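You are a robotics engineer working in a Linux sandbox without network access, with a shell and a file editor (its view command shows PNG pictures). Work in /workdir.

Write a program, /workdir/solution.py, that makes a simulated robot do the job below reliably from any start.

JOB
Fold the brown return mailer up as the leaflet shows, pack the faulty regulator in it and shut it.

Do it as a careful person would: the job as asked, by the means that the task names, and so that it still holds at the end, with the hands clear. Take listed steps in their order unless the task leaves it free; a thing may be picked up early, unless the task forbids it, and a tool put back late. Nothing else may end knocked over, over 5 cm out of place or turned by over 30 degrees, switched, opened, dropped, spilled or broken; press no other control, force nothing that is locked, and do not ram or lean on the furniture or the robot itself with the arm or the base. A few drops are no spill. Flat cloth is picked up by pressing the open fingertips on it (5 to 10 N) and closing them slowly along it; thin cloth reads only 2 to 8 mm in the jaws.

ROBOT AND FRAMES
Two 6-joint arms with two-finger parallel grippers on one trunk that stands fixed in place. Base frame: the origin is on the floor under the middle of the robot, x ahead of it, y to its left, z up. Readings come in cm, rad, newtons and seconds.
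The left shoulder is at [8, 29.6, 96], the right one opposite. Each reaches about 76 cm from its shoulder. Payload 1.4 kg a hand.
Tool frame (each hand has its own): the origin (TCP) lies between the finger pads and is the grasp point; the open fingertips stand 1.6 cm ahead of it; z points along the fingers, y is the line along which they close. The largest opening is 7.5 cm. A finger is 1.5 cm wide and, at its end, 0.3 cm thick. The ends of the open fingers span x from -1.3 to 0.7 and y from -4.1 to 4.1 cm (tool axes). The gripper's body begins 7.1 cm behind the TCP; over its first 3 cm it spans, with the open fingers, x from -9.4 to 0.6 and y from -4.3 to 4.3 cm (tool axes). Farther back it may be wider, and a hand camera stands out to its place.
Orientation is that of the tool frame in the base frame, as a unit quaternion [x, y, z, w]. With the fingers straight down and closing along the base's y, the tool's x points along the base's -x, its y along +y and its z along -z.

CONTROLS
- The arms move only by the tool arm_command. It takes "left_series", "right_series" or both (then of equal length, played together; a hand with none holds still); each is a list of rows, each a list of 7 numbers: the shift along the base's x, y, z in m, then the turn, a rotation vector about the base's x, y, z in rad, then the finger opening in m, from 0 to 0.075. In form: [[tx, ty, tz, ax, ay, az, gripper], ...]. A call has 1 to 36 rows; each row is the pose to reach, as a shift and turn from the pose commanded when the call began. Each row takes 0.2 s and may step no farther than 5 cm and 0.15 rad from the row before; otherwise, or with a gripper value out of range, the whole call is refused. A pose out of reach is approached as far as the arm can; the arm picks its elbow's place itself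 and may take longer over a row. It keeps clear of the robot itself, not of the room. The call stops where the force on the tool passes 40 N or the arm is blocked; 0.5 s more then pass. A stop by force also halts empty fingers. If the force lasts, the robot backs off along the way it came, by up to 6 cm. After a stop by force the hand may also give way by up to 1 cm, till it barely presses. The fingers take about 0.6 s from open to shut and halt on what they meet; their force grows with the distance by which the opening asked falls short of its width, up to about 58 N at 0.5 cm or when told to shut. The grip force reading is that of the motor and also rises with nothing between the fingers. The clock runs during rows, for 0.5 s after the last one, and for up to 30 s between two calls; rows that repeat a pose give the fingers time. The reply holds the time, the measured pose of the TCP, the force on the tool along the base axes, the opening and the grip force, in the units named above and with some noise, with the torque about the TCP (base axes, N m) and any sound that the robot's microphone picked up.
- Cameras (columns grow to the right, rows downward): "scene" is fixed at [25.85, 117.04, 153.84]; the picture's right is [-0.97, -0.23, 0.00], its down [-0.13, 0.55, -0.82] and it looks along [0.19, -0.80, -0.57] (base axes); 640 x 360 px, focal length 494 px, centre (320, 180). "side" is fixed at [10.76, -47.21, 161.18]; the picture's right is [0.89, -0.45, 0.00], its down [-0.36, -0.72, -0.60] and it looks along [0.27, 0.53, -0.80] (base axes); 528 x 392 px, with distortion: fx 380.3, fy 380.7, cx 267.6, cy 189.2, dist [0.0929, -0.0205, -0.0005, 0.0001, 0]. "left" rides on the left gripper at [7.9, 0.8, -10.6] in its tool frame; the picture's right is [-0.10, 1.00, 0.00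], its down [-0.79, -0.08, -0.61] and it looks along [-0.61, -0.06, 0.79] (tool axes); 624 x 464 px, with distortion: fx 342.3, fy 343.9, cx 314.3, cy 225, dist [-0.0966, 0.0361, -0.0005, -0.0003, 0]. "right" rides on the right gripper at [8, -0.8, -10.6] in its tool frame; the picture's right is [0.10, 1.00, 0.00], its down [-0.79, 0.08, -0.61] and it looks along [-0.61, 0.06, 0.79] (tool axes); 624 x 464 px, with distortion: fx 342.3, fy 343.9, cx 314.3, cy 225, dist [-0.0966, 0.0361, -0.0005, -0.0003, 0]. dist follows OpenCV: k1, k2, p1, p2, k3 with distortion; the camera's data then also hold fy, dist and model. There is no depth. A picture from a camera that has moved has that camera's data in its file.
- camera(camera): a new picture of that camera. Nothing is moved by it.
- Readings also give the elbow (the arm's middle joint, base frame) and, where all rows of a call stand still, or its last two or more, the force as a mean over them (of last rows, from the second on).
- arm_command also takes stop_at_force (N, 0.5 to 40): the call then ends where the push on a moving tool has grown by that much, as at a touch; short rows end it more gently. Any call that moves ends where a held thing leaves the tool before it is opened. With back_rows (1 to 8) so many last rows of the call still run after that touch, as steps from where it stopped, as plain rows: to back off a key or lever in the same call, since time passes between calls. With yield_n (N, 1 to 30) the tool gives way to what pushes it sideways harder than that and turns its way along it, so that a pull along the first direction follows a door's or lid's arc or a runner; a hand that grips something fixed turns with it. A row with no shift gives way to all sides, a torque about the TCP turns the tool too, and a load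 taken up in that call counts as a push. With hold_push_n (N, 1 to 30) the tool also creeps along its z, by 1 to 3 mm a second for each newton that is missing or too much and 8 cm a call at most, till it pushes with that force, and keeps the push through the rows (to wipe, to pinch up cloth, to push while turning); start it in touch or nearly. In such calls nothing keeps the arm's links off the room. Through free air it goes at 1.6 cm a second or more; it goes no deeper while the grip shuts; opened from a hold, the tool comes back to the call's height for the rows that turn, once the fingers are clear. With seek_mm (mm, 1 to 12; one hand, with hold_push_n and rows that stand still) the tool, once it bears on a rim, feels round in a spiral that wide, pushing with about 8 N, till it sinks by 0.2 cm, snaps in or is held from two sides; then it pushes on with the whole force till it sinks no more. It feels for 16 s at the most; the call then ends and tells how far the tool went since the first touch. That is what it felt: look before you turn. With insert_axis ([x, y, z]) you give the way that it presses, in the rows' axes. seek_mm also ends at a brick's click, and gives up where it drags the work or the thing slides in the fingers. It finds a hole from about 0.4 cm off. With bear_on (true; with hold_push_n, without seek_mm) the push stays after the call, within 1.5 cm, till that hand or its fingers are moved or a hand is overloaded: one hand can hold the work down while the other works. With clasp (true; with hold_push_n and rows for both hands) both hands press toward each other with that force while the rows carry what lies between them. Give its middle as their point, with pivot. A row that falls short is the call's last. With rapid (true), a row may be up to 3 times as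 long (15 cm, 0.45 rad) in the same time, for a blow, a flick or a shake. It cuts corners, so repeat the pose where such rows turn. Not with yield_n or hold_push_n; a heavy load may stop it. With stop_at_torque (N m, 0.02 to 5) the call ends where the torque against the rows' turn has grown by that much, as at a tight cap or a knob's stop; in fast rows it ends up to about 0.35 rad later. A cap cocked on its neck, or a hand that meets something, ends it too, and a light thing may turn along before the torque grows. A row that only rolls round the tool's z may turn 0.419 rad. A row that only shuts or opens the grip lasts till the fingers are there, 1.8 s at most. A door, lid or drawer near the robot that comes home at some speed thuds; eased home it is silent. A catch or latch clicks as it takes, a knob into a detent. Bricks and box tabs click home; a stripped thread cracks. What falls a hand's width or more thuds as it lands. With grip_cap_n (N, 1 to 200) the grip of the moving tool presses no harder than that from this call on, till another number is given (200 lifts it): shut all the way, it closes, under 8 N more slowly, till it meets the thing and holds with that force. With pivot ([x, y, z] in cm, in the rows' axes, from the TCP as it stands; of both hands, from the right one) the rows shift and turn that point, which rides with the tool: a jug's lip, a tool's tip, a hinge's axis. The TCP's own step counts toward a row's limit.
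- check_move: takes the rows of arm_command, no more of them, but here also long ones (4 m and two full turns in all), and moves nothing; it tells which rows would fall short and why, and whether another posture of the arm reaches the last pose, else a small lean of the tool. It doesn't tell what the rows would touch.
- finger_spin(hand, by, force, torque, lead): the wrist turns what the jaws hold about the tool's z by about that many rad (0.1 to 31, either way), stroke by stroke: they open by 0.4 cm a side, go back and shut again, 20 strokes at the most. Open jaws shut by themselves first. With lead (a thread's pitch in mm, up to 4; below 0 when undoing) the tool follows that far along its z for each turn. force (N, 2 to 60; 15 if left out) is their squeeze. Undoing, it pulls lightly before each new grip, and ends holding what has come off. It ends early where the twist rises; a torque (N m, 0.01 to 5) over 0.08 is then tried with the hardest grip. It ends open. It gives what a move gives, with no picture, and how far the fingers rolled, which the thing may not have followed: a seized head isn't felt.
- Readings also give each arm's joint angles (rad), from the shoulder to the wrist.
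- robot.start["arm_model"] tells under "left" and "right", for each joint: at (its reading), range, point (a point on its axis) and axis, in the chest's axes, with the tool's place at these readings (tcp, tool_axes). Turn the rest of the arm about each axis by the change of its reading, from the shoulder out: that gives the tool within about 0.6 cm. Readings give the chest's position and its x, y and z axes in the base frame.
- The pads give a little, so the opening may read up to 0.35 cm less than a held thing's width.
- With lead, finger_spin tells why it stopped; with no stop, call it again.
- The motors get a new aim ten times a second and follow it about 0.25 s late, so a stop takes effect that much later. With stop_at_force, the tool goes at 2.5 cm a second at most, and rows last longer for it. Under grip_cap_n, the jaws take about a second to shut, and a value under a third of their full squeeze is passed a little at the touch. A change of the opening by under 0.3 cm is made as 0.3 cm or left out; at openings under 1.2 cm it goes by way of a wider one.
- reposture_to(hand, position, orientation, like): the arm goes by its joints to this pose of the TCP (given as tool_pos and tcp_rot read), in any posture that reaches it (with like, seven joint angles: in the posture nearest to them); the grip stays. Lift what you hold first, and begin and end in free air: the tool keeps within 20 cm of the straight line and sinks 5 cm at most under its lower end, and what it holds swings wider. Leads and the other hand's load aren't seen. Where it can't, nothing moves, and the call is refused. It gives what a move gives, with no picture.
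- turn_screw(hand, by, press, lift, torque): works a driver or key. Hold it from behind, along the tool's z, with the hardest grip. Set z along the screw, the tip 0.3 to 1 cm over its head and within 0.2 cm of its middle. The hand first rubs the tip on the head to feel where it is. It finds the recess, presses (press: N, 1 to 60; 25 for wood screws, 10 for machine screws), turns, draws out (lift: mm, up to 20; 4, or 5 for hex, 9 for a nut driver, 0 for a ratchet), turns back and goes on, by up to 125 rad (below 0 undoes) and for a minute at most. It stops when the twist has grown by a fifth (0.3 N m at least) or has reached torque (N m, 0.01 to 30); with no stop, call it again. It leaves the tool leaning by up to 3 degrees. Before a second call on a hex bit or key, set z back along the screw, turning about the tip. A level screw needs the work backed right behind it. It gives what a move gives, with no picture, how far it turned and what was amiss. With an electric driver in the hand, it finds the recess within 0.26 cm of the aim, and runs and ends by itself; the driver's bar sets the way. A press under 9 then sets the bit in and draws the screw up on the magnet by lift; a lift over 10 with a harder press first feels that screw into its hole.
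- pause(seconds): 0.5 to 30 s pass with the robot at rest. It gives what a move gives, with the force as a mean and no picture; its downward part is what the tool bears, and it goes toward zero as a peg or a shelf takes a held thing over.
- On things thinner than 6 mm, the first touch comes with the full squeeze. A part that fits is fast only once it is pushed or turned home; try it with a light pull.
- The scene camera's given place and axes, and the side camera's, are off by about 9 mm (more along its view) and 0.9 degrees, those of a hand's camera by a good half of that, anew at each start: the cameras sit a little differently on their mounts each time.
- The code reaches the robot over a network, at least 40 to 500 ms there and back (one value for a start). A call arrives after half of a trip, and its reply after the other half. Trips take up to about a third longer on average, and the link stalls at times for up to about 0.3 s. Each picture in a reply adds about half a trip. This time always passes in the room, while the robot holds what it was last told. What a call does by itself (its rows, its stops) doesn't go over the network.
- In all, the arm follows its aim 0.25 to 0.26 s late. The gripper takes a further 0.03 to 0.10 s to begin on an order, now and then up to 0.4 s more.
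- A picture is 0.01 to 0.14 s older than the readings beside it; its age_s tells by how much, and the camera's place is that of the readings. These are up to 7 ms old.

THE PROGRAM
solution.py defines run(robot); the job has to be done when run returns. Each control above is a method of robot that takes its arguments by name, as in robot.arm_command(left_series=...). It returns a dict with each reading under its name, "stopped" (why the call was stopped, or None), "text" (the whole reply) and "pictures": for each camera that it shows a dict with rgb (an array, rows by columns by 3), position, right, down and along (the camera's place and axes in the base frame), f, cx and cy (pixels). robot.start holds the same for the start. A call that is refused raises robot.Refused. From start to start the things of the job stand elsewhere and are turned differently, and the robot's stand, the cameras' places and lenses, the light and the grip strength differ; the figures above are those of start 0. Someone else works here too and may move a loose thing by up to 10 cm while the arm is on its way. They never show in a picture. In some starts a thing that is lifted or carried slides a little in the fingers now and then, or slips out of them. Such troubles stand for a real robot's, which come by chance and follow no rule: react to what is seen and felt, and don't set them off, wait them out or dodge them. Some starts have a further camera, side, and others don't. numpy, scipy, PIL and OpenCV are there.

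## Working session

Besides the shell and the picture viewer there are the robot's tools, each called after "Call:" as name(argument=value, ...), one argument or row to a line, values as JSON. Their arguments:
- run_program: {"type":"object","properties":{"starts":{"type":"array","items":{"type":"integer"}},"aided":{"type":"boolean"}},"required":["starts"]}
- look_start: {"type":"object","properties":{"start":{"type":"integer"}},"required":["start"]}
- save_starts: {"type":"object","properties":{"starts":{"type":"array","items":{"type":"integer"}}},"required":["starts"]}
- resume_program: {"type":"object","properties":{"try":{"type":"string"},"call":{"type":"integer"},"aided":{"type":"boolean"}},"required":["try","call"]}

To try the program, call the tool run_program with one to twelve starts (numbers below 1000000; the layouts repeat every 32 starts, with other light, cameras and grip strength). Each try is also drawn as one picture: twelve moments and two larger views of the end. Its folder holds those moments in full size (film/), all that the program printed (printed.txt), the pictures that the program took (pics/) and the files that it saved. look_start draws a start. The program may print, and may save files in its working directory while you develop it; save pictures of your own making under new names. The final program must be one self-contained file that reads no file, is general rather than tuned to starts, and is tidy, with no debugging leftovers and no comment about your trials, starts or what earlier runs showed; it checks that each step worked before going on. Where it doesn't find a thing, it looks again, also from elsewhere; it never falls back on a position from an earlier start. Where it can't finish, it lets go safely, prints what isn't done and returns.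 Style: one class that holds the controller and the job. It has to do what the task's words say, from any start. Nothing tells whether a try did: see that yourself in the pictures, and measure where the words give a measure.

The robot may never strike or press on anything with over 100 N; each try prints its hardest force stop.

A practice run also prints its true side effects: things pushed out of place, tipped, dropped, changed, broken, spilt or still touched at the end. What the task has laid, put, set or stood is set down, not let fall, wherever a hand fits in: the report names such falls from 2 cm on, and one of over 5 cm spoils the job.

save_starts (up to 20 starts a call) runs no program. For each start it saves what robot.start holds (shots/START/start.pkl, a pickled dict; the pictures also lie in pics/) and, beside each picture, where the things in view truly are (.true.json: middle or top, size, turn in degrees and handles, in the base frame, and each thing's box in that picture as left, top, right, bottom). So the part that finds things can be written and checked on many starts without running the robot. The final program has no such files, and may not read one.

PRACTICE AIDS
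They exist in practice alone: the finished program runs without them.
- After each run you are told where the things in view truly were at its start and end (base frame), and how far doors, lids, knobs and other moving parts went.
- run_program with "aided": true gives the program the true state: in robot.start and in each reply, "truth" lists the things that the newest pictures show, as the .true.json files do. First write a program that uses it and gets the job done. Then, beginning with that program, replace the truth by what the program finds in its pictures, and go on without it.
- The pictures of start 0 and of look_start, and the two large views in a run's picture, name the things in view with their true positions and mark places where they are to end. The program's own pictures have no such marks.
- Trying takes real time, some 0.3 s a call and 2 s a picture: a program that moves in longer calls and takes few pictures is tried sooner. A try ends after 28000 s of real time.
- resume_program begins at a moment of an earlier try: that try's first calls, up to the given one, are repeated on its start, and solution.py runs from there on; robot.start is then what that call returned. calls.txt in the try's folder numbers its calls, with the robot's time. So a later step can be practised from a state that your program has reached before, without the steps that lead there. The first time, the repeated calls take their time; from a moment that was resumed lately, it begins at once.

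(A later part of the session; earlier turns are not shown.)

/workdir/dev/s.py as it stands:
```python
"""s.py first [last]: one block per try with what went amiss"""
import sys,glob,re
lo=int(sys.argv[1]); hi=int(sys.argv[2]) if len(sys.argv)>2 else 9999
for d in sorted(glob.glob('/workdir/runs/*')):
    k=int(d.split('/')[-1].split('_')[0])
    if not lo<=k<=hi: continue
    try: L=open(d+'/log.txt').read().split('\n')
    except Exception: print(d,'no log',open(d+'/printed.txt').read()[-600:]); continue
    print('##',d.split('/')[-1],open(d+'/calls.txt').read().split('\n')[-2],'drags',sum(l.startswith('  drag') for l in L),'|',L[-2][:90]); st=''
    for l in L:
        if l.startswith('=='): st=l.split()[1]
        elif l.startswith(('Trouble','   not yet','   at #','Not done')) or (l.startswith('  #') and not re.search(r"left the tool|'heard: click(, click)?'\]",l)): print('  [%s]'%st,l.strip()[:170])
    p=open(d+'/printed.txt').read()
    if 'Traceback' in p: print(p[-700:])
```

Call:
run_program(
  starts=[3,10,1,5],
  aided=true,
)

```text
start 3: the program ran to its end; ended at 1021 s after 338 calls; force stops 0; side effects: none; picture: runs/066_start3/film.png
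truly, at the start (base frame, cm): brown return mailer middle [47.6, 12.7, 74.1], turned -100.0 degrees; faulty regulator middle [58.3, -19.7, 76.0], turned 89.0 degrees; brown return mailer inside top [48.0, 12.6, 74.3], turned -100.0 degrees; brown return mailer front wall middle [39.5, 14.1, 74.1], turned to 0.0 degrees (shut 90.0, open 0.0); brown return mailer right front ear middle [37.6, 2.8, 74.1], turned to -0.0 degrees (shut 90.0, open 0.0); brown return mailer left front ear middle [41.6, 25.4, 74.1], turned to -0.0 degrees (shut 90.0, open 0.0); brown return mailer right outer wall middle [45.6, 0.8, 74.1], turned to -0.0 degrees (shut 90.0, open 0.0); brown return mailer left outer wall middle [49.7, 24.5, 74.1], turned to -0.0 degrees (shut 90.0, open 0.0); brown return mailer right wall top middle [45.1, -2.1, 74.1], turned to 0.0 degrees (shut 90.0, open 0.0); brown return mailer left wall top middle [50.2, 27.4, 74.1], turned to 0.0 degrees (shut 90.0, open 0.0); brown return mailer right inner wall middle [44.6, -5.0, 74.1], turned to 0.0 degrees (shut 90.0, open 0.0); brown return mailer left inner wall middle [50.7, 30.3, 74.1], turned to 0.0 degrees (shut 90.0, open 0.0); brown return mailer back wall middle [55.8, 11.2, 74.1], turned to -0.0 degrees (shut 90.0, open 0.0); brown return mailer right back ear middle [53.7, 0.0, 74.1], turned to 0.0 degrees (shut 90.0, open 0.0); brown return mailer left back ear middle [57.7, 22.6, 74.1], turned to 0.0 degrees (shut 90.0, open 0.0); brown return mailer lid middle [63.9, 9.8, 74.1], turned to -0.0 degrees (shut 90.0, open 0.0)
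truly, at the end (base frame, cm): brown return mailer middle [41.6, 9.8, 74.1], turned -90.0 degrees; faulty regulator middle [41.2, 9.7, 75.9], turned 91.0 degrees; brown return mailer inside top [42.0, 9.8, 74.3], turned -90.0 degrees; brown return mailer left wall top middle [41.6, 18.8, 79.4], turned to 90.7 degrees (shut 90.0, open 0.0); brown return mailer left front ear middle [38.3, 18.8, 76.7], turned to 89.5 degrees (shut 90.0, open 0.0); brown return mailer left outer wall middle [41.6, 19.1, 76.8], turned to 89.5 degrees (shut 90.0, open 0.0); brown return mailer left inner wall middle [41.6, 18.4, 76.8], turned to 88.5 degrees (shut 90.0, open 0.0); brown return mailer left lid wing middle [41.6, 18.0, 77.3], turned to 88.8 degrees (shut 90.0, open 0.0); brown return mailer left back ear middle [44.7, 18.8, 76.6], turned to 89.5 degrees (shut 90.0, open 0.0); brown return mailer front wall middle [35.9, 9.7, 76.8], turned to 89.1 degrees (shut 90.0, open 0.0); brown return mailer tuck flap middle [36.2, 9.7, 76.7], turned to 88.5 degrees (shut 90.0, open 0.0); brown return mailer lid middle [41.6, 9.8, 79.2], turned to 91.0 degrees (shut 90.0, open 0.0); regulator tray middle [58.3, -20.1, 74.7], turned 89.0 degrees
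truly, parts that move: brown return mailer front wall turns from 90 (shut) to 0 (open) degrees: 0 at the start, 0 to 91.4 on the way, 89.1 at the end; brown return mailer right front ear turns from 90 (shut) to 0 (open) degrees: -0 at the start, -0 to 158.1 on the way, 89.5 at the end; brown return mailer left front ear turns from 90 (shut) to 0 (open) degrees: -0 at the start, -0 to 162.4 on the way, 89.5 at the end; brown return mailer right outer wall turns from 90 (shut) to 0 (open) degrees: -0 at the start, -0 to 90.5 on the way, 89.5 at the end; brown return mailer left outer wall turns from 90 (shut) to 0 (open) degrees: -0 at the start, -0.1 to 90.5 on the way, 89.5 at the end; brown return mailer right wall top turns from 90 (shut) to 0 (open) degrees: 0 at the start, -0.1 to 98.3 on the way, 92.3 at the end; brown return mailer left wall top turns from 90 (shut) to 0 (open) degrees: 0 at the start, 0 to 98.1 on the way, 90.7 at the end; brown return mailer right inner wall turns from 90 (shut) to 0 (open) degrees: 0 at the start, 0 to 109.8 on the way, 87 at the end
19 338 The regulator is packed and the mailer is shut.

start 10: the program ran to its end; ended at 966 s after 327 calls; force stops 0; side effects: none; picture: runs/066_start10/film.png
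truly, at the start (base frame, cm): brown return mailer middle [33.7, 23.0, 74.1], turned -105.0 degrees; faulty regulator middle [50.1, -14.2, 76.0], turned 149.0 degrees; brown return mailer inside top [34.1, 22.9, 74.3], turned -105.0 degrees; brown return mailer left front ear middle [28.7, 36.1, 74.1], turned to -0.0 degrees (shut 90.0, open 0.0); brown return mailer left outer wall middle [36.7, 34.6, 74.1], turned to -0.0 degrees (shut 90.0, open 0.0); brown return mailer left wall top middle [37.5, 37.5, 74.1], turned to 0.0 degrees (shut 90.0, open 0.0); brown return mailer front wall middle [25.7, 25.1, 74.1], turned to 0.0 degrees (shut 90.0, open 0.0); brown return mailer left inner wall middle [38.2, 40.3, 74.1], turned to 0.0 degrees (shut 90.0, open 0.0); brown return mailer left back ear middle [44.5, 32.0, 74.1], turned to 0.0 degrees (shut 90.0, open 0.0); brown return mailer back wall middle [41.7, 20.8, 74.1], turned to -0.0 degrees (shut 90.0, open 0.0); brown return mailer right front ear middle [22.9, 13.9, 74.1], turned to -0.0 degrees (shut 90.0, open 0.0); brown return mailer right outer wall middle [30.6, 11.4, 74.1], turned to -0.0 degrees (shut 90.0, open 0.0); brown return mailer left lid wing middle [52.3, 28.5, 74.1], turned to 0.0 degrees (shut 90.0, open 0.0); brown return mailer lid middle [49.6, 18.8, 74.1], turned to -0.0 degrees (shut 90.0, open 0.0); brown return mailer right wall top middle [29.9, 8.5, 74.1], turned to 0.0 degrees (shut 90.0, open 0.0); brown return mailer right back ear middle [38.7, 9.8, 74.1], turned to 0.0 degrees (shut 90.0, open 0.0)
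truly, at the end (base frame, cm): brown return mailer middle [41.4, 12.0, 74.1], turned -89.0 degrees; brown return mailer inside top [41.8, 12.0, 74.3], turned -89.0 degrees; brown return mailer left wall top middle [41.3, 21.0, 79.4], turned to 91.6 degrees (shut 90.0, open 0.0); brown return mailer left front ear middle [38.1, 21.0, 76.7], turned to 89.5 degrees (shut 90.0, open 0.0); brown return mailer left outer wall middle [41.3, 21.4, 76.8], turned to 89.5 degrees (shut 90.0, open 0.0); brown return mailer left inner wall middle [41.3, 20.7, 76.8], turned to 87.6 degrees (shut 90.0, open 0.0); brown return mailer left lid wing middle [41.3, 20.2, 77.3], turned to 89.9 degrees (shut 90.0, open 0.0); brown return mailer left back ear middle [44.5, 21.1, 76.6], turned to 89.5 degrees (shut 90.0, open 0.0); regulator tray middle [50.4, -14.4, 74.7], turned 149.0 degrees; brown return mailer front wall middle [35.7, 12.0, 76.8], turned to 89.1 degrees (shut 90.0, open 0.0); brown return mailer tuck flap middle [36.0, 12.0, 76.7], turned to 88.5 degrees (shut 90.0, open 0.0); brown return mailer lid middle [41.5, 12.0, 79.2], turned to 91.0 degrees (shut 90.0, open 0.0); brown return mailer back wall middle [47.0, 12.1, 76.8], turned to 91.4 degrees (shut 90.0, open 0.0)
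truly, parts that move: brown return mailer left front ear turns from 90 (shut) to 0 (open) degrees: -0 at the start, -0 to 167.3 on the way, 89.5 at the end; brown return mailer left outer wall turns from 90 (shut) to 0 (open) degrees: -0 at the start, -0 to 90.5 on the way, 89.5 at the end; brown return mailer left wall top turns from 90 (shut) to 0 (open) degrees: 0 at the start, 0 to 98.8 on the way, 91.6 at the end; brown return mailer front wall turns from 90 (shut) to 0 (open) degrees: 0 at the start, 0 to 91.4 on the way, 89.1 at the end; brown return mailer left inner wall turns from 90 (shut) to 0 (open) degrees: 0 at the start, 0 to 111.5 on the way, 87.6 at the end; brown return mailer left back ear turns from 90 (shut) to 0 (open) degrees: 0 at the start, -51.2 to 149.1 on the way, 89.5 at the end; brown return mailer back wall turns from 90 (shut) to 0 (open) degrees: -0 at the start, -0.1 to 152.5 on the way, 91.4 at the end; brown return mailer right front ear turns from 90 (shut) to 0 (open) degrees: -0 at the start, -0 to 159.1 on the way, 89.5 at the end
19 327 The regulator is packed and the mailer is shut.

start 1: the program ran to its end; ended at 977 s after 357 calls; force stops 1, the hardest at 40 N; side effects: none; picture: runs/066_start1/film.png
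truly, at the start (base frame, cm): brown return mailer middle [46.9, 2.6, 74.1], turned -99.0 degrees; faulty regulator middle [52.4, -25.3, 76.0], turned 57.0 degrees; brown return mailer inside top [47.3, 2.6, 74.3], turned -99.0 degrees; brown return mailer front wall middle [38.7, 3.9, 74.1], turned to 0.0 degrees (shut 90.0, open 0.0); brown return mailer left front ear middle [40.6, 15.2, 74.1], turned to -0.0 degrees (shut 90.0, open 0.0); brown return mailer left outer wall middle [48.8, 14.5, 74.1], turned to -0.0 degrees (shut 90.0, open 0.0); brown return mailer right front ear middle [37.0, -7.4, 74.1], turned to -0.0 degrees (shut 90.0, open 0.0); brown return mailer left wall top middle [49.3, 17.4, 74.1], turned to 0.0 degrees (shut 90.0, open 0.0); brown return mailer left inner wall middle [49.7, 20.3, 74.1], turned to 0.0 degrees (shut 90.0, open 0.0); brown return mailer right outer wall middle [45.0, -9.2, 74.1], turned to -0.0 degrees (shut 90.0, open 0.0); brown return mailer back wall middle [55.1, 1.3, 74.1], turned to -0.0 degrees (shut 90.0, open 0.0); brown return mailer left back ear middle [56.8, 12.7, 74.1], turned to 0.0 degrees (shut 90.0, open 0.0); brown return mailer right wall top middle [44.6, -12.2, 74.1], turned to 0.0 degrees (shut 90.0, open 0.0); brown return mailer right inner wall middle [44.1, -15.1, 74.1], turned to 0.0 degrees (shut 90.0, open 0.0); brown return mailer right back ear middle [53.2, -10.0, 74.1], turned to 0.0 degrees (shut 90.0, open 0.0); brown return mailer lid middle [63.2, 0.0, 74.1], turned to -0.0 degrees (shut 90.0, open 0.0)
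truly, at the end (base frame, cm): brown return mailer middle [41.9, 10.9, 74.1], turned -86.0 degrees; faulty regulator middle [41.6, 11.3, 75.9], turned 93.0 degrees; brown return mailer inside top [42.3, 10.9, 74.3], turned -86.0 degrees; brown return mailer left wall top middle [41.3, 19.9, 79.5], turned to 89.2 degrees (shut 90.0, open 0.0); brown return mailer left front ear middle [38.1, 19.6, 76.7], turned to 89.5 degrees (shut 90.0, open 0.0); brown return mailer left outer wall middle [41.3, 20.2, 76.8], turned to 89.5 degrees (shut 90.0, open 0.0); regulator tray middle [52.2, -25.6, 74.7], turned 57.0 degrees; brown return mailer left inner wall middle [41.3, 19.5, 76.9], turned to 90.0 degrees (shut 90.0, open 0.0); brown return mailer left lid wing middle [41.3, 19.1, 77.3], turned to 89.8 degrees (shut 90.0, open 0.0); brown return mailer left back ear middle [44.4, 20.1, 76.6], turned to 89.5 degrees (shut 90.0, open 0.0); brown return mailer lid middle [42.0, 10.9, 79.2], turned to 91.0 degrees (shut 90.0, open 0.0); brown return mailer front wall middle [36.3, 10.5, 76.8], turned to 89.1 degrees (shut 90.0, open 0.0); brown return mailer tuck flap middle [36.6, 10.5, 76.7], turned to 88.5 degrees (shut 90.0, open 0.0)
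truly, parts that move: brown return mailer front wall turns from 90 (shut) to 0 (open) degrees: 0 at the start, 0 to 91.4 on the way, 89.1 at the end; brown return mailer left front ear turns from 90 (shut) to 0 (open) degrees: -0 at the start, -0 to 167 on the way, 89.5 at the end; brown return mailer left outer wall turns from 90 (shut) to 0 (open) degrees: -0 at the start, -0.1 to 90.5 on the way, 89.5 at the end; brown return mailer right front ear turns from 90 (shut) to 0 (open) degrees: -0 at the start, -0 to 156.6 on the way, 89.5 at the end; brown return mailer left wall top turns from 90 (shut) to 0 (open) degrees: 0 at the start, -0.2 to 98.2 on the way, 89.2 at the end; brown return mailer left inner wall turns from 90 (shut) to 0 (open) degrees: 0 at the start, 0 to 111.3 on the way, 90 at the end; brown return mailer right outer wall turns from 90 (shut) to 0 (open) degrees: -0 at the start, -0 to 90.5 on the way, 89.5 at the end; brown return mailer back wall turns from 90 (shut) to 0 (open) degrees: -0 at the start, -0.1 to 151.4 on the way, 91.4 at the end
19 357 The regulator is packed and the mailer is shut.

start 5: the program ran to its end; ended at 923 s after 349 calls; force stops 1, the hardest at 41 N; side effects: none; picture: runs/066_start5/film.png
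truly, at the start (base frame, cm): brown return mailer middle [49.9, 13.5, 74.1], turned 62.0 degrees; faulty regulator middle [49.7, -15.7, 76.0], turned 0.0 degrees; brown return mailer inside top [49.5, 13.7, 74.3], turned 62.0 degrees; brown return mailer lid middle [35.4, 21.3, 74.1], turned to -0.0 degrees (shut 90.0, open 0.0); brown return mailer tuck flap middle [28.6, 25.0, 74.1], turned to -0.0 degrees (shut 90.0, open 0.0); brown return mailer left lid wing middle [30.5, 12.5, 74.1], turned to 0.0 degrees (shut 90.0, open 0.0); brown return mailer back wall middle [42.6, 17.5, 74.1], turned to -0.0 degrees (shut 90.0, open 0.0); brown return mailer right lid wing middle [40.1, 30.3, 74.1], turned to 0.0 degrees (shut 90.0, open 0.0); brown return mailer left back ear middle [37.2, 7.3, 74.1], turned to 0.0 degrees (shut 90.0, open 0.0); brown return mailer right back ear middle [48.1, 27.5, 74.1], turned to 0.0 degrees (shut 90.0, open 0.0); brown return mailer left outer wall middle [44.2, 3.0, 74.1], turned to -0.0 degrees (shut 90.0, open 0.0); brown return mailer right outer wall middle [55.6, 24.1, 74.1], turned to -0.0 degrees (shut 90.0, open 0.0); brown return mailer left wall top middle [42.8, 0.3, 74.1], turned to 0.0 degrees (shut 90.0, open 0.0); brown return mailer right wall top middle [57.0, 26.7, 74.1], turned to 0.0 degrees (shut 90.0, open 0.0); brown return mailer left inner wall middle [41.4, -2.3, 74.1], turned to 0.0 degrees (shut 90.0, open 0.0); brown return mailer front wall middle [57.2, 9.6, 74.1], turned to 0.0 degrees (shut 90.0, open 0.0)
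truly, at the end (base frame, cm): brown return mailer middle [41.4, 10.2, 74.1], turned -86.0 degrees; faulty regulator middle [41.1, 10.8, 75.9], turned 93.0 degrees; brown return mailer inside top [41.8, 10.3, 74.3], turned -86.0 degrees; brown return mailer left wall top middle [40.8, 19.2, 79.4], turned to 92.2 degrees (shut 90.0, open 0.0); brown return mailer left front ear middle [37.6, 19.0, 76.7], turned to 89.5 degrees (shut 90.0, open 0.0); brown return mailer left outer wall middle [40.7, 19.6, 76.8], turned to 89.5 degrees (shut 90.0, open 0.0); brown return mailer left inner wall middle [40.8, 18.8, 76.8], turned to 87.0 degrees (shut 90.0, open 0.0); brown return mailer left lid wing middle [40.8, 18.4, 77.3], turned to 88.8 degrees (shut 90.0, open 0.0); brown return mailer left back ear middle [43.9, 19.4, 76.6], turned to 89.5 degrees (shut 90.0, open 0.0); regulator tray middle [49.3, -15.7, 74.7], turned 0.0 degrees; brown return mailer lid middle [41.5, 10.2, 79.2], turned to 91.2 degrees (shut 90.0, open 0.0); brown return mailer front wall middle [35.7, 9.8, 76.8], turned to 89.2 degrees (shut 90.0, open 0.0); brown return mailer tuck flap middle [36.0, 9.8, 76.7], turned to 88.3 degrees (shut 90.0, open 0.0)
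truly, parts that move: brown return mailer lid turns from 90 (shut) to 0 (open) degrees: -0 at the start, -9.7 to 91.2 on the way, 91.2 at the end; brown return mailer tuck flap turns from 90 (shut) to 0 (open) degrees: -0 at the start, -0 to 114.2 on the way, 88.3 at the end; brown return mailer left lid wing turns from 90 (shut) to 0 (open) degrees: 0 at the start, 0 to 148.4 on the way, 88.8 at the end; brown return mailer back wall turns from 90 (shut) to 0 (open) degrees: -0 at the start, -0.1 to 153.2 on the way, 91.2 at the end; brown return mailer right lid wing turns from 90 (shut) to 0 (open) degrees: 0 at the start, 0 to 148.6 on the way, 88.8 at the end; brown return mailer left back ear turns from 90 (shut) to 0 (open) degrees: 0 at the start, -53.8 to 147.6 on the way, 89.5 at the end; brown return mailer right back ear turns from 90 (shut) to 0 (open) degrees: 0 at the start, -53.8 to 150.7 on the way, 89.5 at the end; brown return mailer left outer wall turns from 90 (shut) to 0 (open) degrees: -0 at the start, -0 to 90.5 on the way, 89.5 at the end
19 349 The regulator is packed and the mailer is shut.
```

```bash
cd /workdir; python3 dev/s.py 66
```

```text
## 066_start1 357 977.4 s arm_command drags 7 | The regulator is packed and the mailer is shut.
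  [2] #38 ['stopped in row 22 (right hand): the force on the tool passed its limit at 40 N (the readings are from after th']
  [2] Trouble while laying the blank out: stopped in row 22 (right hand): the force on the tool passed its limit at 40 N (the readings are from after the stop); the commanded p
  [2] at #38 lay_out>drag>go
  [16] not yet folding the crease "wingR" [84]
## 066_start10 327 965.8 s arm_command drags 3 | The regulator is packed and the mailer is shut.
  [18] not yet folding the crease "wingL" [83]
## 066_start3 338 1020.8 s arm_command drags 5 | The regulator is packed and the mailer is shut.
## 066_start5 349 923.0 s arm_command drags 2 | The regulator is packed and the mailer is shut.
  [6] Trouble while folding the crease "front": the fingers did not take the card
  [6] at #94 <lambda>>raise_front_wall>check_pinch
  [12] #219 ['heard: click, click', 'stopped in row 20 (left hand): the force on the tool passed its limit at 41 N (the readings are from after the']
  [12] Trouble while rolling in a side wall: stopped in row 20 (left hand): the force on the tool passed its limit at 41 N (the readings are from after the stop); the commanded 
  [12] at #219 <lambda>>roll_in>move>go
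  [13] Trouble while packing the regulator: the mailer is not as expected
  [13] at #252 pack>overview
```

```bash
cd /workdir; cp -r src dev/src_c9b; wc -l src/*.py; ls runs | tail -8
```

```text
  259 src/arm.py
   72 src/dev.py
  222 src/geo.py
  795 src/job.py
  352 src/see.py
 1700 total
063_start7
064_start21
064_start7
065_start21
066_start1
066_start10
066_start3
066_start5
```

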